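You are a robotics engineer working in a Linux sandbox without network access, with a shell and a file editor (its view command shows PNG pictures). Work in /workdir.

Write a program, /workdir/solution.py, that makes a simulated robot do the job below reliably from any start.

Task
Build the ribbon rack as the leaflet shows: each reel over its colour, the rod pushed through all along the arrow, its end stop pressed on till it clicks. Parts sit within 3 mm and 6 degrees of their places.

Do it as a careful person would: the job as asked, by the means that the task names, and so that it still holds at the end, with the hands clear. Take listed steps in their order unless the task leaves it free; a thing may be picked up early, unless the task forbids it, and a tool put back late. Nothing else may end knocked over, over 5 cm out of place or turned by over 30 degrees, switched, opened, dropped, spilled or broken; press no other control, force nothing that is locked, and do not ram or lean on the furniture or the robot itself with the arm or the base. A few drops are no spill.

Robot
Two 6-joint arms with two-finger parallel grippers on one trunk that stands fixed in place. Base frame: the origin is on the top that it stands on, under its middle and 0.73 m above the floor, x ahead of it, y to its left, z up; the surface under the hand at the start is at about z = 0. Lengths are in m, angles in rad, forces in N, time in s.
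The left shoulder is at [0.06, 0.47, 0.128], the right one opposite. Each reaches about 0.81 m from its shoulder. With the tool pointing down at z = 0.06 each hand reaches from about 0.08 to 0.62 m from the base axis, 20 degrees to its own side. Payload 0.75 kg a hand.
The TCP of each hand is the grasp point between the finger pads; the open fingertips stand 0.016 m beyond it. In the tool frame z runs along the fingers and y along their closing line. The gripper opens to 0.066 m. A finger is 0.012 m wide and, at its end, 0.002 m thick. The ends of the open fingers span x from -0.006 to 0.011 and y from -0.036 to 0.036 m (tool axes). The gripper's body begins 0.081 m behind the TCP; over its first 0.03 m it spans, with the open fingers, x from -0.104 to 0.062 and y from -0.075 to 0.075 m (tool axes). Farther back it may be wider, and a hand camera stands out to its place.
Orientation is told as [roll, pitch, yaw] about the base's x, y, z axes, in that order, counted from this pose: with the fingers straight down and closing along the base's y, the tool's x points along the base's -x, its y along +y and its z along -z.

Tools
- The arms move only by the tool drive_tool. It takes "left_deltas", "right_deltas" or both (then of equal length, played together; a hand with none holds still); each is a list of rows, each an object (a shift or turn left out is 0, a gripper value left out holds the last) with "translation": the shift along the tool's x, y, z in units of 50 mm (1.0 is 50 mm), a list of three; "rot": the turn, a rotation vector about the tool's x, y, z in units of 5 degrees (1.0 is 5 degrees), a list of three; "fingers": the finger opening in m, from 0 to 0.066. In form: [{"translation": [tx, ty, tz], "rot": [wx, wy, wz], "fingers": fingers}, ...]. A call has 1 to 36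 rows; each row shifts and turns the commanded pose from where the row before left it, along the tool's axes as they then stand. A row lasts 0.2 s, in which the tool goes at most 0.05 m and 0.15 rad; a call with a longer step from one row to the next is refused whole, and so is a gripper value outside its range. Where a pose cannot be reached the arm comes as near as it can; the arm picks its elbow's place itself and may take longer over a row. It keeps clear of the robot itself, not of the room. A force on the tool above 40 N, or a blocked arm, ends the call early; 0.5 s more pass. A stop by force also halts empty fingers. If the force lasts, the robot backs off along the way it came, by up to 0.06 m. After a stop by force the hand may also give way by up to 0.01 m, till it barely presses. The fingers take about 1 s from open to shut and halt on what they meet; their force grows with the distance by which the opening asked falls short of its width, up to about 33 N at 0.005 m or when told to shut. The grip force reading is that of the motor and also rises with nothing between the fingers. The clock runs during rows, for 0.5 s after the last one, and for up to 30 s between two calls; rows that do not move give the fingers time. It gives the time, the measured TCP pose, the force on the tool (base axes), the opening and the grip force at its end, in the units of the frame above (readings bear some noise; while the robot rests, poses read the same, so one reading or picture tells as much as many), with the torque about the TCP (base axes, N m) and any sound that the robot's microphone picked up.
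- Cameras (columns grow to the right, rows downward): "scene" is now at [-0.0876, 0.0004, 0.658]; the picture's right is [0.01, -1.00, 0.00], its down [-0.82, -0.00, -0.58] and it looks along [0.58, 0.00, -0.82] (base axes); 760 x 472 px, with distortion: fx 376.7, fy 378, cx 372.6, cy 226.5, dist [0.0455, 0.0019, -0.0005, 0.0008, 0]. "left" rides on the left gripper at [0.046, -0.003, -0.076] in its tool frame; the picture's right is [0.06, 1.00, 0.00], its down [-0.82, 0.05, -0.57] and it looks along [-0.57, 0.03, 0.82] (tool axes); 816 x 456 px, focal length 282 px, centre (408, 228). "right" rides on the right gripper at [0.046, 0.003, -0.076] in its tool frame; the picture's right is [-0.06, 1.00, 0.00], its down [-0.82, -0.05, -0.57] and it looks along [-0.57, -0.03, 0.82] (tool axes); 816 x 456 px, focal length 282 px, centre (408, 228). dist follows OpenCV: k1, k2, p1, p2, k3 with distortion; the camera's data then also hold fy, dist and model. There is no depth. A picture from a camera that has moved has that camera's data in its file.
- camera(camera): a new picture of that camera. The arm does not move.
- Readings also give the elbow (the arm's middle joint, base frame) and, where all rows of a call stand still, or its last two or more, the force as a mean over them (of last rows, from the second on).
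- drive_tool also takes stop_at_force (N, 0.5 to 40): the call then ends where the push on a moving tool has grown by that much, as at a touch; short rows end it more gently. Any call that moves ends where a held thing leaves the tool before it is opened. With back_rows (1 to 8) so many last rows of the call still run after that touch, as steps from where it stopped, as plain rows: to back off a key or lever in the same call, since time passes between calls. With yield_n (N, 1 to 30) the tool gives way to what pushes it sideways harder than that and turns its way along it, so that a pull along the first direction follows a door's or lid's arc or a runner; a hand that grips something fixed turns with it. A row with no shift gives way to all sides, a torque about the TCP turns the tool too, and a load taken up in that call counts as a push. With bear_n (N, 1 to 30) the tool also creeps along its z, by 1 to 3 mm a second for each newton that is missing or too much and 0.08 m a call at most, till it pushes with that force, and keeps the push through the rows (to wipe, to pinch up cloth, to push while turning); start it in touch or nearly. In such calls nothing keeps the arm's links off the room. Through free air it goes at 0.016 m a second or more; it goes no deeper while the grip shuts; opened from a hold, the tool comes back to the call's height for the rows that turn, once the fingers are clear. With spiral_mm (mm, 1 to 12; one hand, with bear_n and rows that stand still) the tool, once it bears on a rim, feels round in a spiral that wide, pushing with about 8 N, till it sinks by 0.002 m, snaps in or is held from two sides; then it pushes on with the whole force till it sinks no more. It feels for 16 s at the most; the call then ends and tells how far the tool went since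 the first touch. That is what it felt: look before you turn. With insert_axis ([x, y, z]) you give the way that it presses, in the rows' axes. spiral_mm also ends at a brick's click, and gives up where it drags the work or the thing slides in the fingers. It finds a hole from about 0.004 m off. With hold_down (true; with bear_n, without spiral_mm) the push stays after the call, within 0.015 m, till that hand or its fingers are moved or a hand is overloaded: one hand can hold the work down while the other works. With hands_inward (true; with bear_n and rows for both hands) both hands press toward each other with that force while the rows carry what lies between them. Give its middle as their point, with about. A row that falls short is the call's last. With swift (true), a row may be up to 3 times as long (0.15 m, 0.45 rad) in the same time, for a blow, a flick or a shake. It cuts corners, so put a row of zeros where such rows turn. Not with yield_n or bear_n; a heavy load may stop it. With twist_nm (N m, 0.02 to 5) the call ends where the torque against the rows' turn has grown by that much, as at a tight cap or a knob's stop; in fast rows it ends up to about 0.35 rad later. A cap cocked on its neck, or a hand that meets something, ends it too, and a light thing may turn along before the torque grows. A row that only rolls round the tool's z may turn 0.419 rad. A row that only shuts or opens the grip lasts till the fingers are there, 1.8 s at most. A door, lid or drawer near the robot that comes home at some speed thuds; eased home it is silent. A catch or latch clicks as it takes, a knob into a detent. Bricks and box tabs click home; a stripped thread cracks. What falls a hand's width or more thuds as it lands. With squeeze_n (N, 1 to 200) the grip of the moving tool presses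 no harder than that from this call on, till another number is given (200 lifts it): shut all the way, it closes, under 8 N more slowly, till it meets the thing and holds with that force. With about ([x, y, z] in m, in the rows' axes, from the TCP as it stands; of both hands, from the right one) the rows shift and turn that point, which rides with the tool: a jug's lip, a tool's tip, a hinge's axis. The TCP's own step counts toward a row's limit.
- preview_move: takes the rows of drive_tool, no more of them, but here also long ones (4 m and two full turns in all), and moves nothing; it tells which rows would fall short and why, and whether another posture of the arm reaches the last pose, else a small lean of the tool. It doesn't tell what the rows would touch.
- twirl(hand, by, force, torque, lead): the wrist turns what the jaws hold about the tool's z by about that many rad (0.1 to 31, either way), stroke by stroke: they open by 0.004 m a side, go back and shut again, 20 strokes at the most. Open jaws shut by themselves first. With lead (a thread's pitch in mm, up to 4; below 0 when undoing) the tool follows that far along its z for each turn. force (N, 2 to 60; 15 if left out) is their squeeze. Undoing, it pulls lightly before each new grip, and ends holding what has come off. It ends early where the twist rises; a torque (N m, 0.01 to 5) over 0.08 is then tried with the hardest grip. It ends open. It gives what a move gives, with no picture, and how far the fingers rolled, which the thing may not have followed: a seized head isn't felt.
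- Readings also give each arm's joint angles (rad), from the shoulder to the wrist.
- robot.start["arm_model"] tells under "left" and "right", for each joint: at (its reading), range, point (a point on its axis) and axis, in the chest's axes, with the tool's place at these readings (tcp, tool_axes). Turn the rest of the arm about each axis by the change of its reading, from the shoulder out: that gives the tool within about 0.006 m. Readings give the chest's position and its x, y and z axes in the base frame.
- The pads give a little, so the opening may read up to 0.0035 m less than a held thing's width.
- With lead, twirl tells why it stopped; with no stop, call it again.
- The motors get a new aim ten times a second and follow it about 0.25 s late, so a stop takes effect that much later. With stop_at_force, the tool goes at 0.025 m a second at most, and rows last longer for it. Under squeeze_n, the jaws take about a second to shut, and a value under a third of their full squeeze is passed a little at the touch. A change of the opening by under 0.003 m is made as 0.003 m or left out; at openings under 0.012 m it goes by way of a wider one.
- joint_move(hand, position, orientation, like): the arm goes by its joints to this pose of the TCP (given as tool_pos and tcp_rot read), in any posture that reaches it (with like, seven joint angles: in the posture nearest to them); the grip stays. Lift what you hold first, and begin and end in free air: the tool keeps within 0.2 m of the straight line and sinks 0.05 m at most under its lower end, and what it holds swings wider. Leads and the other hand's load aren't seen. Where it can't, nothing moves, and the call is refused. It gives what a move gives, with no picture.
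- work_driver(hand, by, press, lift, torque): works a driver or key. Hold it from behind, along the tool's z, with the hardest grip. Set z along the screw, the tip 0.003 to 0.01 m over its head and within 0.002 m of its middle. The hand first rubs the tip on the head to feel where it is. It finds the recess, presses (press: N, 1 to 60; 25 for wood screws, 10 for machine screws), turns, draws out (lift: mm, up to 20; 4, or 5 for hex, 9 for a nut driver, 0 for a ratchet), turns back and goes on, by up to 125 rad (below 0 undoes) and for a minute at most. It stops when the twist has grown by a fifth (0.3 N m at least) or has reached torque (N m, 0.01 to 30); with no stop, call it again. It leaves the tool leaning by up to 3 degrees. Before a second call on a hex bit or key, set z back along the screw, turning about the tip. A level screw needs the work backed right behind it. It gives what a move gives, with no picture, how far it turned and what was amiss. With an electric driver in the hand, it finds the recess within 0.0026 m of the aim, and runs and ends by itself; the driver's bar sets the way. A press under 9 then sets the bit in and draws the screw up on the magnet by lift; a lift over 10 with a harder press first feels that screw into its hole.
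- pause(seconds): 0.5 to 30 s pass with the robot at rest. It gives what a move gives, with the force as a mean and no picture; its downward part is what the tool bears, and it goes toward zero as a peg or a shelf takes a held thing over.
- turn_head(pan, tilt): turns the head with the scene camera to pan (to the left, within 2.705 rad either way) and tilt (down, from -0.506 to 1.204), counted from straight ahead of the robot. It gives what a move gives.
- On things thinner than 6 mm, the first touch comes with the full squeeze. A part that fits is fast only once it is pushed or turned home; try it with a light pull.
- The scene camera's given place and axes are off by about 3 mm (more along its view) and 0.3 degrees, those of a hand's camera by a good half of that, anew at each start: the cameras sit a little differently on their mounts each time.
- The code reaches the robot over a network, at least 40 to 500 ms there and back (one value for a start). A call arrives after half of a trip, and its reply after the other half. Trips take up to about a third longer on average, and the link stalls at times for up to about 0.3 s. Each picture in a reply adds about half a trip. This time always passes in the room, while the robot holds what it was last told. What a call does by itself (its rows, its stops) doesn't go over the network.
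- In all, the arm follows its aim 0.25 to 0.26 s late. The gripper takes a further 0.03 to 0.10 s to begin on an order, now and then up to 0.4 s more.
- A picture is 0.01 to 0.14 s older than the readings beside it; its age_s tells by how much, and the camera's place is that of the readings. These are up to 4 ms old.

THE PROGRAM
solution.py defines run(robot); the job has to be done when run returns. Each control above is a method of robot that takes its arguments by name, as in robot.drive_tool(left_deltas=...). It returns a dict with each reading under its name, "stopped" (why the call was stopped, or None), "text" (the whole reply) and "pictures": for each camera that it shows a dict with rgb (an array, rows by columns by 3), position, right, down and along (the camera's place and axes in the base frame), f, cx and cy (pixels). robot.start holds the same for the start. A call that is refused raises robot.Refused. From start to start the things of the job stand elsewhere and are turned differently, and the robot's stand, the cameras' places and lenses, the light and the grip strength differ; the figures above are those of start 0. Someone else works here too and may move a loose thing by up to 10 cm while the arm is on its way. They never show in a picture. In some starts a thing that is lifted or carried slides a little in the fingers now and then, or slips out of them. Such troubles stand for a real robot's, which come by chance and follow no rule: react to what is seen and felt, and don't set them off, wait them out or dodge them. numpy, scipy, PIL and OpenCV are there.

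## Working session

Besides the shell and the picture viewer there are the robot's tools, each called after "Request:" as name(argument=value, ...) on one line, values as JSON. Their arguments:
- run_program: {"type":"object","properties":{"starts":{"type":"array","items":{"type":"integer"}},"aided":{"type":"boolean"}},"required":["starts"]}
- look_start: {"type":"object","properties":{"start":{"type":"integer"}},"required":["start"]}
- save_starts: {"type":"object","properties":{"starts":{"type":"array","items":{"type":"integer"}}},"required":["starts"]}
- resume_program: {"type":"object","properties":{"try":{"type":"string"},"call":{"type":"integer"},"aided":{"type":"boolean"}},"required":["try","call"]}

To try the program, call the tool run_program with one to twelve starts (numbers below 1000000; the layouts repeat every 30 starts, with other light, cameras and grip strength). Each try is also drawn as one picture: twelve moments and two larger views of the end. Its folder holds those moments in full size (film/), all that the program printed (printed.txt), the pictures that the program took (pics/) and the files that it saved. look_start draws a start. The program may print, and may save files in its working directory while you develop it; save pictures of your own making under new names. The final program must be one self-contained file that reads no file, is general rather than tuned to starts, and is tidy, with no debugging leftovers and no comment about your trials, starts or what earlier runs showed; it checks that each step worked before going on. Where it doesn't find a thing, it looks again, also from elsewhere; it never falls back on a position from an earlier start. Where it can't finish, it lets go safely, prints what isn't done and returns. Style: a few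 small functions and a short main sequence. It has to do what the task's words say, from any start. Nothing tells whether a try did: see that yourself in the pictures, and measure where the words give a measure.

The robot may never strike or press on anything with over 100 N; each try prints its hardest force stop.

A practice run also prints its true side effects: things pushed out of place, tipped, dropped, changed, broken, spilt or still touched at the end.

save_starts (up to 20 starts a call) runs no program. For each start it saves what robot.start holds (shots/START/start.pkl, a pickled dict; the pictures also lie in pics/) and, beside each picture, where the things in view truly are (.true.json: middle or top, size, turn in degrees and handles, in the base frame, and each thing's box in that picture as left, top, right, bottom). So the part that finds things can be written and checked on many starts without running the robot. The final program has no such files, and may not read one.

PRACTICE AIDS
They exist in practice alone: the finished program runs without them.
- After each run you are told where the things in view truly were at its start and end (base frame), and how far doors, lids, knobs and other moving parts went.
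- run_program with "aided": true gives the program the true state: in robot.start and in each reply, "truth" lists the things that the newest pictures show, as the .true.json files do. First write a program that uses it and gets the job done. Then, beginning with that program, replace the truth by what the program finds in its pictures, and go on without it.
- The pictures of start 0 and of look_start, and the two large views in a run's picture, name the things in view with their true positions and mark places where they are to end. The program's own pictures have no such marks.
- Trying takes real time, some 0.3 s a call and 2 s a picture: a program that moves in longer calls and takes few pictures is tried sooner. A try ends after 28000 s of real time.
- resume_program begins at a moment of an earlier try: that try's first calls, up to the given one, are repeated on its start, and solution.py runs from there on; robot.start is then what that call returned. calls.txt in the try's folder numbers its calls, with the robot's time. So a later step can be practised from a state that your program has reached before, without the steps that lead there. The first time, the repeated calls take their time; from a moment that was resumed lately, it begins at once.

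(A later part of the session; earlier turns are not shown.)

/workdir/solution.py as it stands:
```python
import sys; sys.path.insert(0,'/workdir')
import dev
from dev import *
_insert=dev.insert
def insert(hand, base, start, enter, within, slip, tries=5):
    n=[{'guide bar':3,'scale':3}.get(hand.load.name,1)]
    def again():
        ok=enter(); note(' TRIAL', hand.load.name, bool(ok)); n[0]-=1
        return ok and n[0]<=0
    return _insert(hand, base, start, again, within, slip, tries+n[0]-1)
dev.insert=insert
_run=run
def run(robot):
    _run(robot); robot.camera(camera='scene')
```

```bash
cd /workdir && cat src/50_hand*
```

```text
# ---------------------------------------------------------------- the hands, steered by their cameras

FIRST_LOOK, NEXT_LOOK = (8, 8, 7, 3, 3, 3), (1.5, 1.5, 1.5, 0.7, 0.7, 0.7)
SEEN, CLEAR, ELBOW_ROOM, ENOUGH_ROOM = 0.3, 0.105, 0.095, 16
HAND_CORNERS = np.array([(x, y, -60) for x in (-20, 20) for y in (-52, 52)] + [(-63, 0, -160)]) * MM
HAND_BULK = np.array([(x, y * side, z) for side in (-1, 1) for x, y, z in (
    (-22, 75, -81), (22, 75, -81), (62, 20, -81), (-104, 20, -81), (-104, 20, -130), (-30, 30, -200), (30, 30, -200))]) * MM


class Lost(Trouble):
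    """A thing is not where it was thought to be."""


class Hand(Arm):
    """An arm that knows from its pictures how far its tool truly lies from where it is read."""

    def __init__(self, robot, side, world):
        self.world, self.mate = world, None
        self.load = self.hold = self.way = self.source = None
        self.offset, self.skew = np.zeros(3), np.eye(3)
        super().__init__(robot, side)
        self.mount = inv(self.reading) @ View(robot.start['pictures'][side]).pose
        self.eye, self.home = self.mount, shift(0.3, 0.4 * self.sign, 0.26) @ DOWN

    @property
    def pose(self):
        pose = shift(*self.reading[:3, 3] + self.offset)
        pose[:3, :3] = self.skew @ self.reading[:3, :3]
        return pose

    @pose.setter
    def pose(self, pose):
        self.offset, self.skew = pose[:3, 3] - self.reading[:3, 3], pose[:3, :3] @ self.reading[:3, :3].T

    def take(self, reply):
        super().take(reply)
        if self.load:
            self.load.pose = self.pose @ self.hold

    def as_read(self, pose):
        read = shift(*pose[:3, 3] - self.offset)
        read[:3, :3] = self.skew.T @ pose[:3, :3]
        return read

    def carrying(self, pose):
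        """Where the tool has to be for its load to have this pose."""
        return pose @ inv(self.hold)

    def holds(self):
        if self.load:
            self.grip(0)
        return bool(self.load) and self.opening / MM > max(self.way.width - 4, 0.8)

    def raised(self, pose):
        """This tool pose, lifted till fingers and load pass over all things."""
        lowest = pose[2, 3] - 20 * MM
        if self.load:
            lowest = min(lowest, apply(pose @ self.hold, self.load.shape.corners)[:, 2].min())
        return shift(z=max(CLEAR - lowest, 0)) @ pose

    def move(self, *goals, pace=0.025):
        self.follow(self.joint_path([self.reading] + [self.as_read(goal) for goal in goals], pace))

    def margin(self, pose):
        """The least room that a pose leaves the joints, the hand and its load, as far as it matters."""
        read, points = self.as_read(pose), apply(pose, HAND_BULK)
        rooms = [ENOUGH_ROOM, self.room(read), self.clearance(apply(read, HAND_CORNERS)),
                 (ELBOW_ROOM - self.sign * (self.elbow(read) - self.shoulder)[1]) / (2 * MM)]
        if self.load:
            load = apply(pose, np.linspace(0, apply(self.hold, self.load.shape.corners[::5]), 8).reshape(-1, 3))
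            rooms, points = rooms + [self.clearance(load)], np.vstack([points, load])
        return min(*rooms, self.world.free_space(points) / (2 * MM))

    def fly(self, goal):
        """Goes over all things to the goal. Where the straight way is tight, it turns at a roomier place."""
        first, last = self.raised(self.pose), self.raised(goal)
        height, enough, flights = max(first[2, 3], last[2, 3]), min(self.margin(first), self.margin(last), 12) - 2, []
        spots = [first[:3, 3], last[:3, 3]] + [(x, y * self.sign, height) for y in (0.25, 0.12, 0.38) for x in (0.3, 0.38, 0.22)]
        for stops in [[]] + [[shift(*spot - end[:3, 3]) @ end for end in (first, last)] for spot in spots]:
            stops = [first, *stops, last]
            flight = [self.raised(pose) for a, b in zip(stops, stops[1:]) for pose in self.line(a, b, 0.029)]
            flights.append((min(map(self.margin, flight)), flight))
            if flights[-1][0] > enough:
                break
        if len(flights) > 1: note('  FLY', self.side, enough, *[float(f[0]) for f in flights])  # dev
        self.move(first, *max(flights, key=lambda entry: entry[0])[1], goal, pace=0.03)
        self.trim -= self.trim.mean(0) / 2

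    def feel(self, *goals, pace=0.002):
        """Goes on from the last goal where it may touch something."""
        self.follow(self.joint_path([self.goal] + [self.as_read(goal) for goal in goals], pace))

    def spiral(self):
        """Bears down and feels round for an opening. Tells whether the load sank; if not, it is lifted off."""
        before = self.reading  # dev
        self.take(self.robot.drive_tool(**{self.side + '_deltas': [{}] * 3}, bear_n=6, spiral_mm=3,
                                        insert_axis=(-self.pose[2, :3]).tolist()))
        self.aim = self.goal = self.reading
        note('  SPIRAL', ((self.reading - before)[:3, 3] * 1000).round(1), self.reply['stopped'])  # dev
        if self.reply['stopped']:
            return True
        self.feel(step(z=35) @ self.pose, pace=0.004)
        self.jump(self.reading)
        return False

    def sink(self, goal, pace=0.002):
        """Goes down to a goal, and aims up to 6 mm lower where the hand stays above it. Returns that allowance."""
        extra = 0
        for _ in range(3):
            self.feel(shift(z=-extra) @ goal, pace=pace)
            short = self.pose[2, 3] - goal[2, 3]
            if short < 1.2 * MM or extra > 5 * MM:
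                break
            extra = min(extra + short, 6 * MM)
        return shift(z=-extra)

    def settle(self, goal, onward, within, about=np.eye(4), tries=range(1, 8)):
        """Comes to the goal again and again till a frame on the tool misses by less than given (mm, degrees)."""
        for attempt in range(tries.stop):
            self.run_up(self.as_read(goal), self.as_read(onward), 0.7 / (1 + attempt / 4))
            miss = between(goal @ about, self.pose @ about)
            note('   settle', attempt, miss)  # dev
            if attempt in tries and (abs(miss) < in_metres(within) * (1 + attempt / 8)).all():
                return

    def park(self):
        self.fly(shift(*self.home[:3, 3] - self.pose[:3, 3]) @ self.pose if self.load else self.home)

    def picture(self):
        view = View(self.robot.camera(camera=self.side)['pictures'][self.side])
        self.reading = view.pose @ inv(self.mount)
        return self.place_view(view)

    def place_view(self, view):
        view.pose = self.pose @ self.eye
        if self.load:
            self.load.pose = self.pose @ self.hold
        return view

    def clutter(self, bodies):
        """What may hide these bodies or lie behind them."""
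        middle = self.pose[:3, 3]
        near = [b for b in self.world if b not in bodies and norm(b.pose[:3, 3] - middle) < 0.25 + b.shape.radius]
        return near + finger_bodies(self.pose, self.opening) + finger_bodies(self.mate.pose, self.mate.opening)

    def calibrate(self):
        """Finds from the open fingertips how the camera sits on the hand."""
        view = self.picture()
        tips, roots = (finger_bodies(self.pose, self.opening, [kind]) for kind in (FINGERTIPS, FINGER_ROOTS))
        share, _, twist = fit(view, tips, roots, view.pose, in_metres((2, 2, 2, 0.2, 0.2, 0.2)))
        note('calibrate', share, twist)  # dev
        if share > 0.4:
            self.eye = self.eye @ inv(from_twist(twist))

    def sight(self, support, slack=NEXT_LOOK):
        """Takes a picture and corrects the tool's pose by a support and the things on it."""
        view, bodies = self.picture(), [b for b in self.world if b.on is support and not b.loose]
        for slack in dict.fromkeys((slack, FIRST_LOOK)):
            copies = [Body(b.name, b.shape, b.pose) for b in bodies]
            share, count, twist = fit(view, copies, self.clutter(bodies), self.pose, in_metres(slack), wide=slack[0] > 2)
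            note('  sight', self.side, support.name, share, count, twist)  # dev
            if share > SEEN and count > 40:
                self.pose = self.pose @ inv(from_twist(twist))
                return self.place_view(view)
        shot(self, view, 'lost')  # dev
        raise Lost(f'the {support.name} is not where it was')

    def measure(self, view, body, slack):
        """Corrects the pose of a body and of what rests on it. The slack counts in its axes; a load turns about the fingers."""
        before = body.pose
        pivot = before @ shift(*inv(self.hold)[:3, 3]) if body is self.load else before
        share, count, twist = fit(view, [body], self.clutter([body]), pivot, in_metres(slack), wide=max(slack) > 2)
        note('  measure', self.side, body.name, share, count, twist)  # dev
        if share < SEEN:
            body.pose = before
        for b in self.world:
            if b.on is body and b is not body:
                b.pose = body.pose @ inv(before) @ b.pose
        if body is self.load:
            self.hold = inv(self.pose) @ body.pose
        return share >= SEEN
```

```bash
cd /workdir && cat src/60_handling*
```

```text
# ---------------------------------------------------------------- picking and placing

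FLIPS = np.eye(4), turn(z=180)
BETWEEN_PADS = 1, 0, 1, 0, 1, 0
SNUG, LOOSE = (1, 1, 0.3, 1, 1, 1), (4, 4, 0.5, 0.5, 0.5, 4)


def lean(pitch):
    """A tool that closes along y and points down and, by the pitch, along x; its camera is on the side of -x."""
    return turn(y=-pitch) @ DOWN


Way = namedtuple('Way', 'cost grip width taken_as put_as')


def worth(hand, way):
    """The least room that a way of moving a part leaves the arm, less the way's own cost."""
    return min(hand.margin(shift(z=z) @ pose @ way.grip) for pose in (way.taken_as, way.put_as) for z in (0, 0.095)) - way.cost


def crowding(hand, part, way):
    """A cost for fingers that come within 3 mm of the table or of other things, and for the hand within 12 mm."""
    fingers = np.vstack([(FINGER_POINTS + (0, way.width / 2 + 5, 0)) * (1, side, 1) for side in (-1, 1)]) * MM
    gaps = [3 * MM]
    for tool in (way.taken_as @ way.grip, way.put_as @ way.grip):
        near = [b for b in hand.world if b is not part and norm(b.pose[:3, 3] - tool[:3, 3]) < b.shape.radius + 0.13]
        for points, spare in ((apply(tool, fingers), 0), (apply(tool, HAND_BULK), 9 * MM)):
            gaps += [gap - spare for gap in (points[:, 2].min(), *(b.distance(points) for b in near))]
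    return 3 * (3 - min(gaps) / MM)


def best_way(hand, part, ways):
    for way in sorted(ways, key=lambda way: crowding(hand, part, way) - worth(hand, way))[:20]:
        hand.grip(way.width + 16)
        if all(hand.reaches(hand.as_read(pose @ way.grip)) for pose in (way.taken_as, way.put_as)):
            note(' WAY', hand.side, worth(hand, way), way.cost, crowding(hand, part, way), way.width, hand.inverse(way.taken_as @ way.grip).round().tolist(), hand.inverse(way.put_as @ way.grip).round().tolist())  # dev
            return way
        note(' refused', worth(hand, way))  # dev
    raise Trouble(f'the {hand.side} arm finds no way to reach the {part.name} and its place')


def backed(tool, distance):
    """This tool pose, drawn back (mm) as steeply as it can go without moving along its closing line."""
    way = np.array([0, 0, 1]) - tool[2, 1] * tool[:3, 1]
    return step(*way * distance / norm(way)) @ tool


def grasp(hand, part, way, clear, slack=None, gap=10):
    """Comes down on a part from so far (mm) above its grip and shuts the fingers on it."""
    part.pose, grip, width = way.taken_as, way.grip, way.width
    hand.grip(width + 24)
    hand.fly(step(z=25 + 30 * abs((part.pose @ grip)[2, 1])) @ backed(part.pose @ grip, clear))
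    hand.sight(part.on, FIRST_LOOK)
    hand.move(backed(part.pose @ grip, clear + 5))
    view = hand.sight(part.on)
    if not hand.measure(view, part, slack or (LOOSE if part.loose else SNUG)):
        shot(hand, view, 'missing')  # dev
        part.missing = True
        raise Lost(f'the {part.name} is not where it was')
    shot(hand, view, 'pick')  # dev
    goal = part.pose @ grip
    hand.grip(width + gap)
    hand.settle(backed(goal, clear), goal, (2, 1.5, 3, 1, 1, 1), tries=range(4))
    hand.sink(goal, pace=0.005)
    note('  at part', between(part.pose, hand.pose @ inv(grip)))  # dev
    hand.grip(0)
    if not -4 < hand.opening / MM - width < 0.8:
        note('  opening', hand.opening * 1000)  # dev
        raise Lost(f'the {part.name} was not gripped')
    hand.load, hand.way, hand.source = part, way._replace(taken_as=part.pose), part.on
    part.on, part.loose, part.missing = None, False, False
    hand.hold = from_twist(between(hand.pose, goal) * BETWEEN_PADS) @ inv(grip)
    note('  hold', hand.opening * 1000, between(inv(grip), hand.hold))  # dev


def pick(hand, part, ways, clear, gap=10):
    """Takes a part in the best of these ways, unless the hand has it already, and returns that way."""
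    if hand.load is not part:
        grasp(hand, part, best_way(hand, part, ways), clear, gap=gap)
        hand.feel(step(z=15) @ hand.pose, pace=0.004)
        hand.move(hand.raised(hand.pose))
    return hand.way


def let_go(hand, support, opening):
    part, hand.load = hand.load, None
    hand.grip(opening)
    part.on = support
    hand.feel(backed(hand.pose, 12), pace=0.003)
    hand.move(backed(hand.pose, 30))


def withdraw(hand):
    """Takes a hand up and away, with its load if it still has one."""
    if not hand.holds():
        part, hand.load = hand.load, None
        if part:
            part.pose, part.on, part.loose, part.missing = hand.way.taken_as, hand.source, True, True
        hand.grip(hand.opening / MM + 10)
    hand.feel(backed(hand.pose, 12), pace=0.003)
    hand.park()


def on_deck(base, pose, x, y):
    """This upright pose, shifted to stand at a place (mm) on the deck."""
    return shift(*apply(base.pose, np.array([x, y, DECK]) * MM) - pose[:3, 3]) @ pose


def height(part, seat):
    return (part.pose[2, 3] - seat[2, 3]) / MM


def approach(hand, base, pose, slip):
    """Carries the load to 25 mm above a pose and looks how it is held; it may have slid by about the slip."""
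    hand.fly(hand.carrying(step(z=25) @ pose))
    hand.measure(hand.sight(base, FIRST_LOOK), hand.load, slip)


def lower(hand, seat, z):
    """Lowers the load to a height above its seat (mm). Tells whether it got there without being held up."""
    hand.feel(hand.carrying(step(z=z) @ seat))
    note('  DOWN', z, between(seat, hand.load.pose), hand.force, CALLS[0])  # dev
    return height(hand.load, seat) < z + 3


def insert(hand, base, start, enter, within, slip, tries=5):
    """Lines the load up at a start right above its place, and calls enter till that tells that it went in."""
    part = hand.load
    for attempt in range(tries):
        hand.move(hand.carrying(step(z=4) @ start), pace=0.008)
        view = hand.sight(base)
        hand.measure(view, part, slip)
        shot(hand, view, 'above')  # dev
        hand.settle(hand.carrying(start), hand.carrying(step(z=-10) @ start), within, hand.hold)
        note(' START', part.name, attempt, between(start, part.pose), CALLS[0])  # dev
        if enter():
            note(' INSERT ok', part.name, attempt)  # dev
            return True
        note(' INSERT failed', part.name, attempt)  # dev
        hand.feel(step(z=max(-height(part, start), 2)) @ hand.pose, pace=0.004)
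    return False


def set_down(hand, base, seat, z, slip, short):
    """Lowers the load the last of the way, and looks whether it has got to less than so much (mm) above its seat."""
    lower(hand, seat, z)
    view = hand.sight(base)
    hand.measure(view, hand.load, slip)
    shot(hand, view, 'in')  # dev
    note('  THEN', between(seat, hand.load.pose), CALLS[0])  # dev
    return height(hand.load, seat) < short


def check_seated(hand, part, seat, slack, look=NEXT_LOOK):
    part.pose, part.loose = seat, True
    view = hand.sight(part.on, look)
    seen = hand.measure(view, part, slack)
    misses = apply(part.pose - seat, part.shape.corners)
    note(' SEATED', part.name, seen, between(seat, part.pose), CALLS[0])  # dev
    shot(hand, view, 'seated')  # dev
    if not seen or norm(misses.mean(0)) > 3 * MM or abs(misses[:, 2]).max() > 4.5 * MM:
        raise Trouble(f'the {part.name} does not sit right')
    part.pose, part.loose = seat, False


def sits(part, seat):
    return part.on is not None and not part.loose and norm(part.pose[:3, 3] - seat[:3, 3]) < MM


def make_way(worker):
    if worker.mate.pose[1, 3] * worker.mate.sign < 0.3:
        worker.mate.park()


def deliver(hands, part, base, seat, free_seats, ways, move):
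    """Brings a part to its seat with one hand or, where none reaches both, by way of a free seat."""
    def value(plan):
        return min(max(worth(hand, way) for way in ways(a, b)) for hand, a, b in plan) - 7 * len(plan)
    for hand in hands:
        if hand.load is part:
            move(hand, part, base, seat)
    if sits(part, seat):
        return
    plans = [[(hand, part.pose, seat)] for hand in hands]
    first, second = sorted(hands, key=lambda hand: norm(hand.shoulder - part.pose[:3, 3]))
    plan = max(plans + [[(first, part.pose, via), (second, via, seat)] for via in free_seats], key=value)
    note('PLAN', part.name, [(hand.side, round(max(worth(hand, way) for way in ways(a, b))), round((inv(base.pose) @ b)[0, 3] * 1000)) for hand, a, b in plan])  # dev
    for hand, _, goal in plan:
        make_way(hand)
        move(hand, part, base, goal)
```

```bash
cd /workdir && cat src/70_steps* src/75_rod*
```

```text
# ---------------------------------------------------------------- dividers and reels

def slot(base, x):
    return base.pose @ step(x, ROW, DECK - 12)


def cradle(base, x):
    return base.pose @ step(x, ROW, DECK + 29.3)


def divider_ways(pose, seat):
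    grips = [(abs(pitch - 20) / 10, step(z=36) @ turn(z=90) @ lean(pitch), 12) for pitch in range(-30, 41, 10)]
    grips += [(9, step(z=36) @ lean(pitch), 46) for pitch in (-25, -10, 10, 25)]
    return [Way(*grip, pose @ a, seat @ b) for grip in grips for a in FLIPS for b in FLIPS]


def reel_ways(pose, seat):
    in_tray = pose[2, 3] < (DECK + 20) * MM
    return [Way(abs(pitch - 18) / 10 + abs(roll) / 30, step(0, -3, 20.5) @ turn(z=90) @ lean(pitch) @ step(-8, 0, -16), 24,
                pose @ a @ turn(x=roll), seat @ b)
            for pitch in range(2, 43, 8) for roll in ((-30, -15, 0) if in_tray else (0,)) for a in FLIPS for b in FLIPS]


def stand_on_deck(hand, base, seat):
    """Sets a divider down in front of the slots, so that it can be taken anew."""
    part, spots = hand.load, [on_deck(base, seat, x, -33) for x in CRADLES.values()]
    spot = max(spots, key=lambda spot: min(hand.margin(hand.carrying(spot)), 8) - norm(spot - seat))
    hand.fly(hand.carrying(step(z=20) @ spot))
    hand.sink(hand.carrying(step(z=-2) @ spot))
    let_go(hand, base, hand.way.width + 12)
    part.pose, part.loose = spot, True


def move_divider(hand, part, base, seat):
    def enter():
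        return lower(hand, seat, 7) and set_down(hand, base, seat, 0.5, slip, 4.5)
    way = pick(hand, part, divider_ways(part.pose, seat), 45, gap=12)
    seat, slip = way.put_as, (1, 0.5, 3, 1, 0.5, 0.5)
    approach(hand, base, step(z=22) @ seat, slip)
    if not insert(hand, base, step(z=22) @ seat, enter, (0.6, 0.7, 2.5, 1, 1, 0.5), slip):
        stand_on_deck(hand, base, seat)
        raise Trouble('the divider does not go in')
    let_go(hand, base, way.width + 12)
    check_seated(hand, part, seat, (1, 0.3, 2, 1, 1, 1))


def move_reel(hand, part, base, seat):
    def enter():
        return set_down(hand, base, seat, 3.5, slip, 16)
    seat, slip = pick(hand, part, reel_ways(part.pose, seat), 15).put_as, (1, 0.5, 2.5, 0.01, 0.5, 0.5)
    approach(hand, base, step(z=52) @ seat, slip)
    if not insert(hand, base, step(z=52) @ seat, enter, (0.7, 2, 3, 9, 1, 1), slip):
        raise Trouble(f'the {part.name} does not go in')
    let_go(hand, base, 32)
    check_seated(hand, part, seat, (1, 0.3, 2, 0.01, 1, 1))


def from_the_right(base, places):
    return sorted(places, key=lambda x: slot(base, x)[1, 3])


def set_divider(hands, kit, part, x, free):
    deliver(hands, part, kit.base, slot(kit.base, x), [slot(kit.base, at) for at in free], divider_ways, move_divider)


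def set_reel(hands, kit, part, x, free):
    deliver(hands, part, kit.base, cradle(kit.base, x), [cradle(kit.base, at) for at in free], reel_ways, move_reel)


# ---------------------------------------------------------------- rod and end stop

HEAD, GRIP, TIP, THREAD, HALFWAY = -116, -50, 125.5, 229, 150
ROUND, SHAFT = 21.6, 9.8
ROLLS = 0, -15, 15, -30, 30, -42, 42
STOP_SLIP = 1, 0.2, 2.5, 0.01, 1, 0.5


def by_ends(hands, base):
    """The hand on the side of the arrow, and the other."""
    return sorted(hands, key=lambda hand: -hand.sign * base.pose[1, 0])


def rod_seat(base):
    return base.pose @ step(2.8, ROW, AXLE - 0.8) @ turn(z=180)


def threaded(base, depth, tip=0, head=6):
    """The rod with its tip so deep behind the first divider's face, and its two ends so much too high (mm)."""
    return rod_seat(base) @ step(TIP + depth - THREAD, 0, tip) @ turn(y=np.degrees((head - tip) / 240)) @ step(-TIP)


def tips_below(pitch, depth):
    """A leaning grip whose lowest fingertip corner reaches so far (mm) below the part's axis."""
    angle = np.radians(pitch)
    return lean(pitch) @ step(-2, 0, (depth - 6 * abs(np.sin(angle))) / np.cos(angle) - 15.7)


def round_ways(pose, seat, grip, pitches, depths, rolls=ROLLS, seat_rolls=(0,), width=ROUND):
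    """Grips across a round part that lies along x; the hand may lean aside by any of the rolls to take it and to put it."""
    return [Way(abs(pitch - pitches[0]) / 8 + (abs(a) + abs(b)) / 10 + (depths[0] - depth) / 2,
                turn(x=b) @ grip @ tips_below(pitch, depth), width, pose @ turn(x=a - b), seat)
            for pitch in pitches for depth in depths for a in rolls for b in seat_rolls]


def threading_ways(hand, base, *choices):
    """Grips on the rod's shaft, dearer where they leave the hand little room at either end of its stroke."""
    ways = round_ways(hand.world.rod.pose, threaded(base, 0), step(GRIP), *choices, (0, -15, 15), SHAFT)
    rooms = [min(hand.margin(threaded(base, depth) @ way.grip) for depth in (-60, HALFWAY)) for way in ways]
    return [way._replace(cost=way.cost + max(10 - room, 0)) for way, room in zip(ways, rooms)]


def lookouts(hand, base):
    """Poses from which a hand sees the arrow's end of the rack: from right above the axle, and from the robot's side."""
    side = -np.sign(base.pose[0, 1])
    above = [base.pose @ step(x, ROW, z) @ lean(pitch) for x in (20, -20, -60, -100, -140) for z, pitch in ((150, 20), (150, 35), (135, 45))]
    beside = [base.pose @ step(x, ROW + 100 * side, 100) @ turn(z=-side * yaw) @ lean(pitch)
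              for x, yaw in ((60, 36), (20, 30), (-20, 26), (-60, 22)) for pitch in (45, 35)]
    return [max(poses, key=lambda pose: min(hand.margin(hand.raised(pose)), hand.margin(pose), 10)) for poses in (above, beside)]


def spot_rod(hand, bare, slack):
    """The other hand finds the rod by how its picture differs from a bare one."""
    view = hand.mate.picture().without(bare)
    seen = hand.mate.measure(view, hand.load, slack)
    shot(hand.mate, view, 'rod', [hand.load])  # dev
    if not seen:
        raise Lost(f'the rod is not seen in the {hand.side} hand')
    hand.pose = hand.carrying(hand.load.pose)


def aim_rod(hand, base, slack):
    """Looks where the rod is: sideways and lengthways from above, then its height from the side."""
    mate, fixed, near = hand.mate, 0.01, threaded(base, -45, slack - 3, slack + 3)
    slacks = (7, slack, fixed, fixed, fixed, slack / 4), (fixed, fixed, slack, fixed, slack / 4, fixed)
    mate.grip(66)
    for lookout, free in zip(lookouts(mate, base), slacks):
        hand.move(hand.carrying(step(20, 0, 20) @ near), pace=0.008)
        mate.fly(lookout)
        bare = mate.sight(base, FIRST_LOOK)
        hand.move(hand.carrying(near), pace=0.008)
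        spot_rod(hand, bare, free)
    return bare


def rod_depth(base, rod):
    return THREAD + between(rod_seat(base), rod.pose)[0] / MM


def push_rod(hand, base, depth, low):
    """Pushes the rod on, its tip aimed so low (mm). It ran freely if it kept up and the other hand saw the rack stay."""
    hand.feel(hand.carrying(threaded(base, depth, -low, 6 - depth / 57)), pace=0.003)
    before = base.pose
    hand.mate.measure(hand.mate.picture(), base, (7, 2, 0.01, 0.01, 0.01, 1))
    note(' PUSH', float(depth), between(before, base.pose), between(rod_seat(base), hand.load.pose), hand.force)  # dev
    return between(before, base.pose)[0] > -1.7 * MM and rod_depth(base, hand.load) > depth - 15


def enter_rod(hand, base):
    for attempt in range(4):
        aim_rod(hand, base, 12)
        bare = aim_rod(hand, base, 3)
        start, onward = (hand.carrying(threaded(base, depth)) for depth in (-9, 0))
        hand.settle(start, onward, (3, 1, 1, 9, 0.6, 0.6), hand.hold @ step(TIP))
        if all(push_rod(hand, base, depth, low) for depth, low in ((4, 0), (12, 1), (20, 3))):
            spot_rod(hand, bare, (0.01, 0.01, 6, 0.01, 1.5, 0.01))
            note(' ENTRY', between(threaded(base, 20) @ step(TIP - 20), hand.load.pose @ step(TIP - 20)), CALLS[0])  # dev
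            if abs(apply(hand.load.pose, (0.1, 0, 0))[2] - rod_seat(base)[2, 3]) < 7 * MM:
                return
        hand.feel(hand.carrying(threaded(base, -30)), pace=0.004)
    raise Trouble('the rod does not find the first hole')


def drive_rod(hand, base, end):
    """Pushes the rod on till it is so deep, or home. Where it catches, it is drawn back and led in lower."""
    rod = hand.load
    for low in range(5, 10):
        depth, free = rod_depth(base, rod), True
        while free and depth < end:
            depth = min(depth + (18 if depth < THREAD - 25 else 5), end)
            free = push_rod(hand, base, depth, low)
        if free or rod_depth(base, rod) > THREAD - 8:
            hand.feel(hand.carrying(threaded(base, rod_depth(base, rod), 0, 0)))
            return
        push_rod(hand, base, rod_depth(base, rod) - 15, low)
    raise Trouble('the rod does not go through')


def pass_rod(giver, base, rod):
    """Fetches the rod and holds it out over the rack, where the other hand takes it."""
    taker, side = giver.mate, -np.sign(base.pose[0, 1])
    shown = base.pose @ step(30, 60 * side, 135) @ turn(z=180)
    ways = round_ways(rod.pose, shown, step(38) @ turn(z=180), (45,), (10, 7, 4), width=SHAFT)
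    make_way(giver)
    pick(giver, rod, ways, 25)
    giver.fly(giver.carrying(shown))
    giver.sight(base, FIRST_LOOK)
    giver.move(giver.carrying(shown), pace=0.008)
    rod.on, rod.loose = base, True
    ways = threading_ways(taker, base, (33, 28, 40), (12,), (0, -15, 15))
    try:
        grasp(taker, rod, best_way(taker, rod, ways), 25, slack=(1, 5, 3, 0.01, 0.01, 2), gap=18)
    finally:
        rod.on = None
    giver.load = None
    giver.grip(30)
    giver.move(backed(giver.pose, 20), shift(*-0.06 * giver.pose[:3, 2]) @ backed(giver.pose, 20), pace=0.008)
    giver.park()


def thread_rod(hands, kit):
    """Holds the rod by its shaft, where it cannot sag in the fingers, and leads it in till the dividers bear it."""
    (hand, mate), base, rod = by_ends(hands, kit.base), kit.base, kit.rod
    if hand.load is not rod and (mate.load is rod or rod.pose[1, 3] * hand.sign < -0.05):
        pass_rod(mate, base, rod)
    make_way(hand)
    pick(hand, rod, threading_ways(hand, base, (28, 18, 38), (12, 8, 4), ROLLS), 25)
    hand.fly(hand.carrying(threaded(base, -60, 30, 30)))
    try:
        enter_rod(hand, base)
        drive_rod(hand, base, HALFWAY)
    except Trouble:
        if rod_depth(base, rod) > -10 and hand.holds():
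            hand.feel(hand.carrying(threaded(base, -45)), pace=0.004)
        raise
    depth = rod_depth(base, rod)
    let_go(hand, base, 24)
    rod.pose = threaded(base, depth, 0, 0)
    for part in (rod, *kit.reels):
        part.loose = True


def hold_head(hand, base, rod):
    ways = round_ways(rod.pose, rod_seat(base), step(HEAD - 1), (30, 20, 40), (10,), (0,))
    grasp(hand, rod, best_way(hand, rod, ways), 25, slack=(4, 0.5, 0.5, 0.01, 0.1, 0.2))
    rod.loose = True


def push_rod_home(hands, kit):
    (hand, mate), base, rod = by_ends(hands, kit.base), kit.base, kit.rod
    mate.fly(lookouts(mate, base)[1])
    mate.sight(base, FIRST_LOOK)
    hold_head(hand, base, rod)
    try:
        drive_rod(hand, base, THREAD + 22)
    finally:
        depth = min(rod_depth(base, rod), THREAD)
        let_go(hand, base, 34)
        rod.pose = threaded(base, depth, 0, 0)
    mate.park()


def lay_in_groove(hand, base, stop):
    """Lays the end stop where either hand can take it."""
    seats = [base.pose @ step(x, GROOVE, DECK + 10.7) @ turn(z=180) for x in (0, 30, -30, 60)]
    seat = max(seats, key=lambda seat: min(h.margin(seat @ lean(20 * -h.sign)) for h in (hand, hand.mate)))
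    pick(hand, stop, round_ways(stop.pose, seat, step(), (10, 0, 20, -10, 30), (5.5,), (0,), (0, -15, 15)), 20)
    approach(hand, base, step(z=12) @ seat, STOP_SLIP)
    if not insert(hand, base, step(z=12) @ seat, lambda: lower(hand, seat, 0), (3, 1, 3, 9, 2, 2), STOP_SLIP):
        raise Trouble('the end stop does not come to lie in the groove')
    let_go(hand, base, 28)
    stop.pose, stop.loose = seat, True


def stop_seat(base):
    return rod_seat(base) @ step(120.5)


def press_together(hands, relaxed, force):
    """The first hand pushes with this force and the second against it. Tells whether something clicked."""
    rows = {}
    for hand, q, sign in zip(hands, relaxed, (1, -1)):
        aims = [hand.forward(a) for a in np.linspace(hand.inverse(hand.aim), q + hand.strain(sign * force), 5)[1:]]
        rows[hand.side + '_deltas'], hand.aim = hand.rows(aims) + [{}], aims[-1]
    reply = hands[0].robot.drive_tool(**rows)
    for hand in hands:
        hand.take(reply)
        hand.aim, hand.goal = hand.reading if reply['stopped'] else hand.aim, hand.reading
    note(' PRESS', norm(force), reply.get('heard'), reply['stopped'], hands[0].force, hands[1].force)  # dev
    return bool(reply.get('heard'))


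def press_stop(hand, base, stop):
    """Leads the stop onto the tip and presses, harder and harder, against the hand at the head till it clicks."""
    hands, seat = (hand, hand.mate), stop_seat(base)
    approach(hand, base, seat @ step(45, 0, 5), STOP_SLIP)
    for attempt in range(4):
        hand.move(hand.carrying(seat @ step(32, 0, 12)), pace=0.008)
        view = hand.sight(base)
        hand.measure(view, stop, STOP_SLIP)
        shot(hand, view, 'before')  # dev
        hand.settle(hand.carrying(seat @ step(22)), hand.carrying(seat), (3, 1, 1, 9, 1.5, 1.5), hand.hold)
        hand.feel(hand.carrying(seat @ step(6)))
        relaxed = [h.inverse(h.aim) for h in hands]
        for force in (6, 11, 16, 20, 24, 28, 33):
            clicked = press_together(hands, relaxed, -force * seat[:3, 0])
            note('   at', between(seat, stop.pose))  # dev
            if clicked or between(seat, stop.pose)[0] > 9 * MM:
                break
        press_together(hands, relaxed, np.zeros(3))
        if clicked:
            return
        hand.feel(hand.carrying(seat @ step(30)), pace=0.004)
    raise Trouble('the end stop does not click')


def set_stop(hands, kit):
    """One hand holds the rod's head while the other presses the end stop on; the first brings it over, if need be."""
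    (mate, hand), base, rod, stop = by_ends(hands, kit.base), kit.base, kit.rod, kit.stop
    if mate.load is stop or (stop.on is not base and hand.load is not stop and stop.pose[1, 3] * hand.sign < -0.05):
        lay_in_groove(mate, base, stop)
    make_way(hand)
    seat, depth = stop_seat(base), 8 if stop.on is base else 5.5
    pick(hand, stop, round_ways(stop.pose, seat, turn(z=180), (30, 20, 40), (depth,), (0, 15, -15)), 20)
    hand.fly(hand.carrying(seat @ step(70, 0, 60)))
    hold_head(mate, base, rod)
    mate.load, rod.on = None, base
    press_stop(hand, base, stop)
    let_go(hand, base, 34)
    stop.pose, stop.loose = seat, True
    withdraw(mate)
```

```bash
cd /workdir && cat src/78_bar* src/90_main* dev.py build.py
```

```text
# ---------------------------------------------------------------- guide bar and scale

def bar_seat(base):
    return base.pose @ step(0, PEGS[0][1], DECK + 4)


def bar_ways(pose, seat):
    """Grips near the middle, where the bar cannot swing down between the pads."""
    return [Way(abs(pitch - 5) / 8 + abs(x - 15) / 6, step(x) @ tips_below(pitch, -2), 14, pose @ a, seat @ b)
            for x in (15, -15, -40) for pitch in range(-15, 46, 10) for a in FLIPS for b in FLIPS]


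def square_up(hand, base, spot, slip):
    """Rests the load on a spot of the deck. Level there at a known height, it shows how far along it is held."""
    part = hand.load
    approach(hand, base, spot, slip)
    lower(hand, spot, -7)
    view = hand.sight(base)
    part.pose = spot @ from_twist(between(spot, part.pose) * (1, 1, 0, 1, 0, 1))
    keep(hand, view, 'square%d' % CALLS[0])  # dev
    hand.measure(view, part, (3, 0.3, 0.01, 0.3, 0.01, 0.5))
    shot(hand, view, 'resting')  # dev
    note('  THEN resting', between(spot, part.pose), CALLS[0])  # dev
    hand.feel(step(z=33) @ hand.pose, pace=0.004)


def check_from_aside(hand, part, seat, slack):
    """Looks at a long part from its side, where its height shows."""
    lookouts = [hand.raised(shift(*part.on.pose[:3, 1] * y) @ hand.pose) for y in (-0.09, -0.06, 0.09)]
    hand.fly(max(lookouts, key=lambda pose: min(hand.margin(pose), 5)))
    check_seated(hand, part, seat, slack, FIRST_LOOK)


def move_bar(hand, bar, base, seat):
    def enter():
        return all(lower(hand, seat, z) or hand.spiral() for z in (9, 1)) and set_down(hand, base, seat, -1, slip, 4)
    seat, slip = pick(hand, bar, bar_ways(bar.pose, seat), 20).put_as, (0.01, 0.3, 0.01, 0.3, 1.5, 0.5)
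    square_up(hand, base, on_deck(base, seat, 0, GROOVE), slip)
    if not insert(hand, base, step(z=25) @ seat, enter, (0.8, 0.6, 2, 2, 0.6, 0.2), slip):
        raise Trouble('the guide bar does not go onto the pegs')
    let_go(hand, base, 22)
    check_from_aside(hand, bar, seat, (0.5, 0.5, 5, 0.3, 2, 0.3))


def scale_seat(base):
    return base.pose @ step(0, GROOVE, DECK - 12)


def scale_ways(pose, seat):
    """In its holder the scale shows its numbers to the robot; in the groove they have to face the rack's front."""
    back = seat[:3, 1] if norm(pose[:3, 3] - seat[:3, 3]) < 0.03 else (1, 0, 0)
    pose = max((pose @ flip for flip in FLIPS), key=lambda pose: pose[:3, 1] @ back)
    return [Way(abs(pitch - 5) / 12 + abs(x) / 6, step(x, 0, 30) @ tips_below(pitch, 15), 3, pose @ a, seat @ a)
            for x in (0, -25, 25, -50, 50, -85) for pitch in range(-25, 46, 10) for a in FLIPS]


def slide_home(hand, seat):
    """With one end in the groove, slides the scale along till the other end drops in."""
    way = -np.sign(between(seat, hand.load.pose)[0])
    return any(lower(hand, seat @ step(way * x), 0) for x in (0, 3, 6, 9, 3, -3, -6, -9))


def move_scale(hand, scale, base, seat):
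    def enter():
        return (lower(hand, seat, 6.5) or hand.spiral()) and height(scale, seat) < 9.5 and slide_home(hand, seat)
    seat, slip = pick(hand, scale, scale_ways(scale.pose, seat), 25, gap=14).put_as, (0.01, 0.3, 0.01, 0.5, 0.01, 0.5)
    square_up(hand, base, on_deck(base, seat, 0, GROOVE + 5.5), slip)
    if not insert(hand, base, step(z=21) @ seat, enter, (1, 0.5, 2, 1, 0.6, 0.2), slip):
        raise Trouble('the scale does not go into the groove')
    let_go(hand, base, 12)
    check_from_aside(hand, scale, seat, (2, 0.3, 5, 1, 2.5, 0.3))


def set_bar(hands, kit):
    deliver(hands, kit.bar, kit.base, bar_seat(kit.base), [], bar_ways, move_bar)


def set_scale(hands, kit):
    deliver(hands, kit.scale, kit.base, scale_seat(kit.base), [], scale_ways, move_scale)


# ---------------------------------------------------------------- the job

GLANCES = (0, 0), (0.3, 0.08), (-0.3, 0.08), (0, -0.15)
TRIES = 5


def survey(robot, kit, supports, near):
    """Finds these supports with the things on them, turning the head to look again where one is missed."""
    pan, tilt = robot.start['head pan, tilt']
    for glance, (aside, down) in enumerate(GLANCES):
        if glance:
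            robot.turn_head(pan=pan + aside, tilt=tilt + down)
        view = Overview(robot.camera(camera='scene')['pictures']['scene'])
        supports = [support for support in supports if not kit.locate(view, support, near)]
        overview(view, kit)  # dev
        if not supports:
            return
    raise Trouble(f'the {supports[0].name} is not found')


def get_ready(robot, kit):
    hands = [Hand(robot, side, kit) for side in ('left', 'right')]
    hands[0].mate, hands[1].mate = hands[::-1]
    for hand in hands:
        hand.jump(hand.home)
        hand.calibrate()
    return hands


def recover(robot, hands, kit):
    """Takes the hands out of the way and looks anew where the things are."""
    for hand in sorted(hands, key=lambda hand: bool(hand.load)):
        withdraw(hand)
        if not hand.load:
            hand.jump(hand.home)
    free, before = [b for b in kit.parts if all(b is not hand.load for hand in hands)], kit.base.pose
    wanted = [kit.base, *(b if b.missing else b.on for b in free)]
    survey(robot, kit, list(dict.fromkeys(wanted)), 0.15)
    for hand in hands:
        if hand.load:
            hand.way = hand.way._replace(put_as=kit.base.pose @ inv(before) @ hand.way.put_as)


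def steps(kit):
    """The leaflet's steps, each as its name, its function and what that needs besides the hands and the kit."""
    slots, cradles = from_the_right(kit.base, SLOTS), from_the_right(kit.base, CRADLES.values())
    dividers, reels = sorted(kit.dividers, key=lambda b: b.pose[1, 3]), {CRADLES[b.name]: b for b in kit.reels}
    return [*((f'divider {i + 1}', set_divider, dividers[i], x, slots[i + 1:]) for i, x in enumerate(slots)),
            *((reels[x].name, set_reel, reels[x], x, cradles[i + 1:]) for i, x in enumerate(cradles)),
            ('threading the rod', thread_rod), ('pushing the rod home', push_rod_home), ('end stop', set_stop),
            ('guide bar', set_bar), ('scale', set_scale)]


def persist(robot, hands, kit, name, task, *needs):
    save(name, kit, hands)  # dev
    for attempt in range(TRIES):
        try:
            if attempt:
                save(f'{name} trouble{attempt}', kit, hands)  # dev
                recover(robot, hands, kit)
            return task(hands, kit, *needs)
        except (Trouble, robot.Refused) as trouble:
            print(f'{name}: {trouble}')
            note('TROUBLE', name, trouble)  # dev
    raise Trouble(f'gave up after {TRIES} attempts')


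def put_down(hand):
    """Lays the load on the barest spot of the table within the hand's reach."""
    load, others = hand.load, [b for b in hand.world if b is not hand.load]
    points = apply(load.pose, np.linspace(0, load.shape.corners[::5], 5).reshape(-1, 3))
    moves = [shift(*np.r_[(x, y * hand.sign) - load.pose[:2, 3], -points[:, 2].min()]) for x in np.arange(0.1, 0.6, 0.05) for y in np.arange(0.1, 0.5, 0.05)]
    best = max(moves, key=lambda move: min(hand.margin(move @ hand.pose) * 2 * MM,
                                           *(b.distance(apply(move, points)) for b in others))) @ hand.pose
    hand.fly(step(z=25) @ best)
    hand.sink(best)
    let_go(hand, load, hand.way.width + 12)


def finish(robot, hands):
    for hand in hands:
        try:
            withdraw(hand)
            if hand.load:
                put_down(hand)
                hand.park()
        except (Trouble, robot.Refused) as trouble:
            print(f'The {hand.side} hand could not be taken clear: {trouble}')


def run(robot):
    robot = Counted(robot)  # dev
    kit, hands, todo = Kit(), [], [('the whole rack',)]
    try:
        hands = get_ready(robot, kit)
        survey(robot, kit, [b for b in kit if b.on is b], 1.0)
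        todo = steps(kit)
        while todo:
            persist(robot, hands, kit, *todo[0])
            del todo[0]
    except (Trouble, robot.Refused) as trouble:
        print(f"Not done: {', '.join(name for name, *_ in todo)} ({trouble}).")
    finish(robot, hands)
import glob, pickle, time, json, sys
for _f in sorted(glob.glob('/workdir/src/*.py')):
    exec(compile(open(_f).read(), _f, 'exec'), globals())
np.set_printoptions(precision=3, suppress=True, linewidth=170)
from mont import mont
def things(r):
    T = {}
    for t in r['truth']: T.setdefault(t['name'], []).append(t)
    return T
def flat(t): return shift(*t['centre'][:2]) @ turn(z=t['yaw'])
def tool_of(r, h):
    P = shift(*r[h+'_tool_pos']); P[:3,:3] = Rotation.from_euler('xyz', r[h+'_tcp_rot']).as_matrix() @ np.diag([-1.,1,-1]); return P
def mmdeg(t): return np.r_[t[:3]*1000, t[3:]].round(2)
def draw(view, bodies, others=(), s=1, spacing=3, raw=None):
    a = cv2.resize(np.uint8(view.rgb if raw is None else raw)[..., ::-1], None, fx=s, fy=s, interpolation=cv2.INTER_CUBIC)
    o = Outline(view, list(bodies), list(others), spacing); m = o.matches(view)
    for p, k in zip(view.project(o.points)[0], m):
        cv2.circle(a, tuple(np.int32(((p+.5)*s-.5)*16)), 10 if s > 1 else 6, (0, 255, 0) if k > .5 else (0, 255, 255) if k > .2 else (0, 0, 255), -1, cv2.LINE_AA, 4)
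    return a
def snap(robot, state, cam, name):
    c = robot.camera(camera=cam)
    pickle.dump({'pic': c['pictures'][cam], 'truth': c.get('truth'), 'r': {k: v for k, v in state.items() if k not in ('pictures',)}, 'cam': cam}, open('%s.pkl' % name, 'wb'))
    return c
def P(xyz, yaw=0, pitch=0, roll=0): return shift(*xyz) @ turn(z=yaw) @ turn(y=pitch) @ turn(x=roll) @ DOWN
def note(*a):
    out=[]
    for x in a:
        if isinstance(x, np.ndarray) and x.shape == (6,): out.append('['+' '.join('%.1f' % v for v in mmdeg(x))+']')
        elif isinstance(x, (float, np.floating)): out.append('%.2f' % x)
        else: out.append(str(x))
    with open('log.txt', 'a') as f: print(*out, file=f)
COUNT=[0]
def shot(hand, view, name, bodies=None, s=1):
    bodies = bodies or [b for b in hand.world if norm(b.pose[:3,3]-hand.pose[:3,3])<.2+b.shape.radius]
    cv2.imwrite('d%03d_%s.jpg' % (COUNT[0], name), draw(view, bodies, hand.clutter(bodies), s=s)); note('  [d%03d_%s call %d]' % (COUNT[0], name, CALLS[0])); COUNT[0]+=1
def true_world(start):
    T = things(start); W = {}
    W['base'] = Body('base', BASE, flat(T['rack base'][0]))
    c = np.array([t['centre'] for t in T['divider']]); m = c.mean(0); d = c[-1]-c[0]; yaw = np.degrees(np.arctan2(d[1], d[0]))
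    W['divider tray'] = Body('divider tray', DIVIDER_TRAY, shift(*m[:2]) @ turn(z=yaw))
    for i in range(6): W['divider%d' % i] = Body('divider%d' % i, DIVIDER, W['divider tray'].pose @ shift((2.5-i)*.044, 0, .006))
    c = {k: np.array(T[k.replace(' reel',' ribbon reel')][0]['centre']) for k in RIBBONS}; yaw = T['red ribbon reel'][0]['yaw']-90
    W['reel tray'] = Body('reel tray', REEL_TRAY, shift(*np.mean(list(c.values()), 0)[:2]) @ turn(z=yaw))
    for k in RIBBONS: W[k] = Body(k, REELS[k], shift(*c[k]) @ turn(z=yaw))
    t = T['reel rod'][0]; W['rod tray'] = Body('rod tray', ROD_TRAY, flat(t) @ turn(z=90)); W['rod'] = Body('rod', ROD, W['rod tray'].pose @ shift(z=.025))
    W['stop'] = Body('stop', STOP, W['rod tray'].pose @ shift(0, -.051, .016))
    W['bar'] = Body('bar', BAR, flat(T['guide bar'][0]))
    W['scale tray'] = Body('scale tray', SCALE_TRAY, flat(T['brass inch scale'][0])); W['scale'] = Body('scale', SCALE, W['scale tray'].pose @ shift(z=.004))
    for k, b in W.items():
        if k.startswith('divider'): b.on = W['divider tray']
        if k in RIBBONS: b.on = W['reel tray']
        if k in ('rod', 'stop'): b.on = W['rod tray']
        if k == 'scale': b.on = W['scale tray']
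    return W
LOG=[]
_take=Arm.take
def take(self, reply):
    _take(self, reply)
_play=Arm.play_out
def play_out(self, aims):
    try: _play(self, aims)
    finally:
        LOG.append(dict(side=self.side, t=self.reply['time'], aim=self.inverse(aims[-1]), q=self.joints, f=self.force, m=np.array(self.reply[self.side+'_torque']), n=len(aims)))
        if len(LOG) % 10 == 0: pickle.dump(LOG, open('log.pkl', 'wb'))
Arm.play_out=play_out
def truth_of(robot, name, near, cam='scene'):
    T = things(robot.camera(camera=cam)).get(name, [])
    return min(T, key=lambda t: norm(np.array(t['centre'])-near)) if T else None

CALLS=[0]
class Counted:
    def __init__(self, robot): self.r = robot; self.start = robot.start; self.Refused = robot.Refused
    def __getattr__(self, name):
        f = getattr(self.r, name)
        def g(**k):
            CALLS[0] += 1
            r = f(**k)
            if r.get('truth'):
                with open('truths.jsonl', 'a') as o: print(json.dumps([CALLS[0], k.get('camera'), r.get('time'), r['truth']], default=str), file=o)
            if r.get('heard'): note('   HEARD', CALLS[0], r['heard'])
            if r.get('stopped'): note('   STOPPED', CALLS[0], r['stopped'])
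            return r
        return g
def begin(robot):
    W = true_world(robot.start); world = list(W.values())
    hands = [Hand(robot, side, world) for side in ('left', 'right')]
    hands[0].mate, hands[1].mate = hands[::-1]
    for a in hands:
        p = [.3, .4*a.sign, .26]
        a.take(robot.joint_move(hand=a.side, position=p, orientation=[0, 0, 0])); a.aim = P(p)
        a.calibrate()
    return W, hands
def save(name, W, hands):
    r = hands[0].robot
    for h in hands: h.robot = None
    pickle.dump((W, hands, CALLS[0]), open(name.replace(' ', '_') + '.state', 'wb'))
    for h in hands: h.robot = r
    note('SAVED', name, 'after call', CALLS[0], 'time', max(h.reply['time'] for h in hands))
def load(path, robot):
    W, hands, CALLS[0] = pickle.load(open(path, 'rb'))
    for h in hands: h.robot = robot
    if not hasattr(W, 'leaflet'):
        import t31
        W.leaflet = Body('leaflet', LEAFLET, np.eye(4)); W.append(W.leaflet); W.locate(t31.scene(path.split('/')[-2]), W.leaflet)
        W.parts = [*W.dividers, *W.reels, W.rod, W.stop, W.bar, W.scale]
        for r in W.reels: r.name += ' reel'
        for h in hands: h.way = None
    for h in hands:
        if not hasattr(h, 'trim'): h.trim = np.array([h.sag, h.sag])
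    hands[0].mate, hands[1].mate = hands[::-1]
    return W, hands

SIGHTS=[]
_sight=Hand.sight
def sight(self, support, *a, **k):
    v=_sight(self, support, *a, **k)
    SIGHTS.append((self.side, support.name, self.reading, self.pose, self.load and self.load.name)); pickle.dump(SIGHTS, open('sights.pkl','wb'))
    return v
Hand.sight=sight
def keep(hand, view, name):
    r=hand.robot; hand.robot=hand.mate.robot=None; sl=view.slopes; view.slopes=None; rgb=view.rgb; view.rgb=np.float16(rgb)
    pickle.dump((hand, view), open(name+'.view','wb')); hand.robot=hand.mate.robot=r; view.slopes=sl; view.rgb=rgb
def reshape(W):
    for k, b in W.items():
        b.shape = DIVIDER if k[:-1] == 'divider' else REELS[k] if k in REELS else globals()[k.upper().replace(' ', '_')]
def true_in(robot, name, frame, cam):
    T = things(robot.camera(camera=cam)); t = T.get(name, [None])[0]
    if t: return (apply(inv(frame), t['centre'])*1000).round(1).tolist(), t.get('yaw'), t.get('tilt'), t.get('foot_top_z'), T.get('rack base', [{}])[0].get('centre')
def overview(view, kit):
    cv2.imwrite('d%03d_scene.jpg' % COUNT[0], draw(view, list(kit), [], s=2)); note('  [d%03d_scene call %d]' % (COUNT[0], CALLS[0])); COUNT[0]+=1
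import glob, sys
text = ''.join(open(f).read() for f in sorted(glob.glob('/workdir/src/*.py')))
if 'dev' in sys.argv:
    open('/workdir/solution.py', 'w').write("import sys; sys.path.insert(0,'/workdir')\nfrom dev import *\n")
else:
    open('/workdir/solution.py', 'w').write(''.join(l for l in text.splitlines(True) if not l.rstrip().endswith('# dev')))
```

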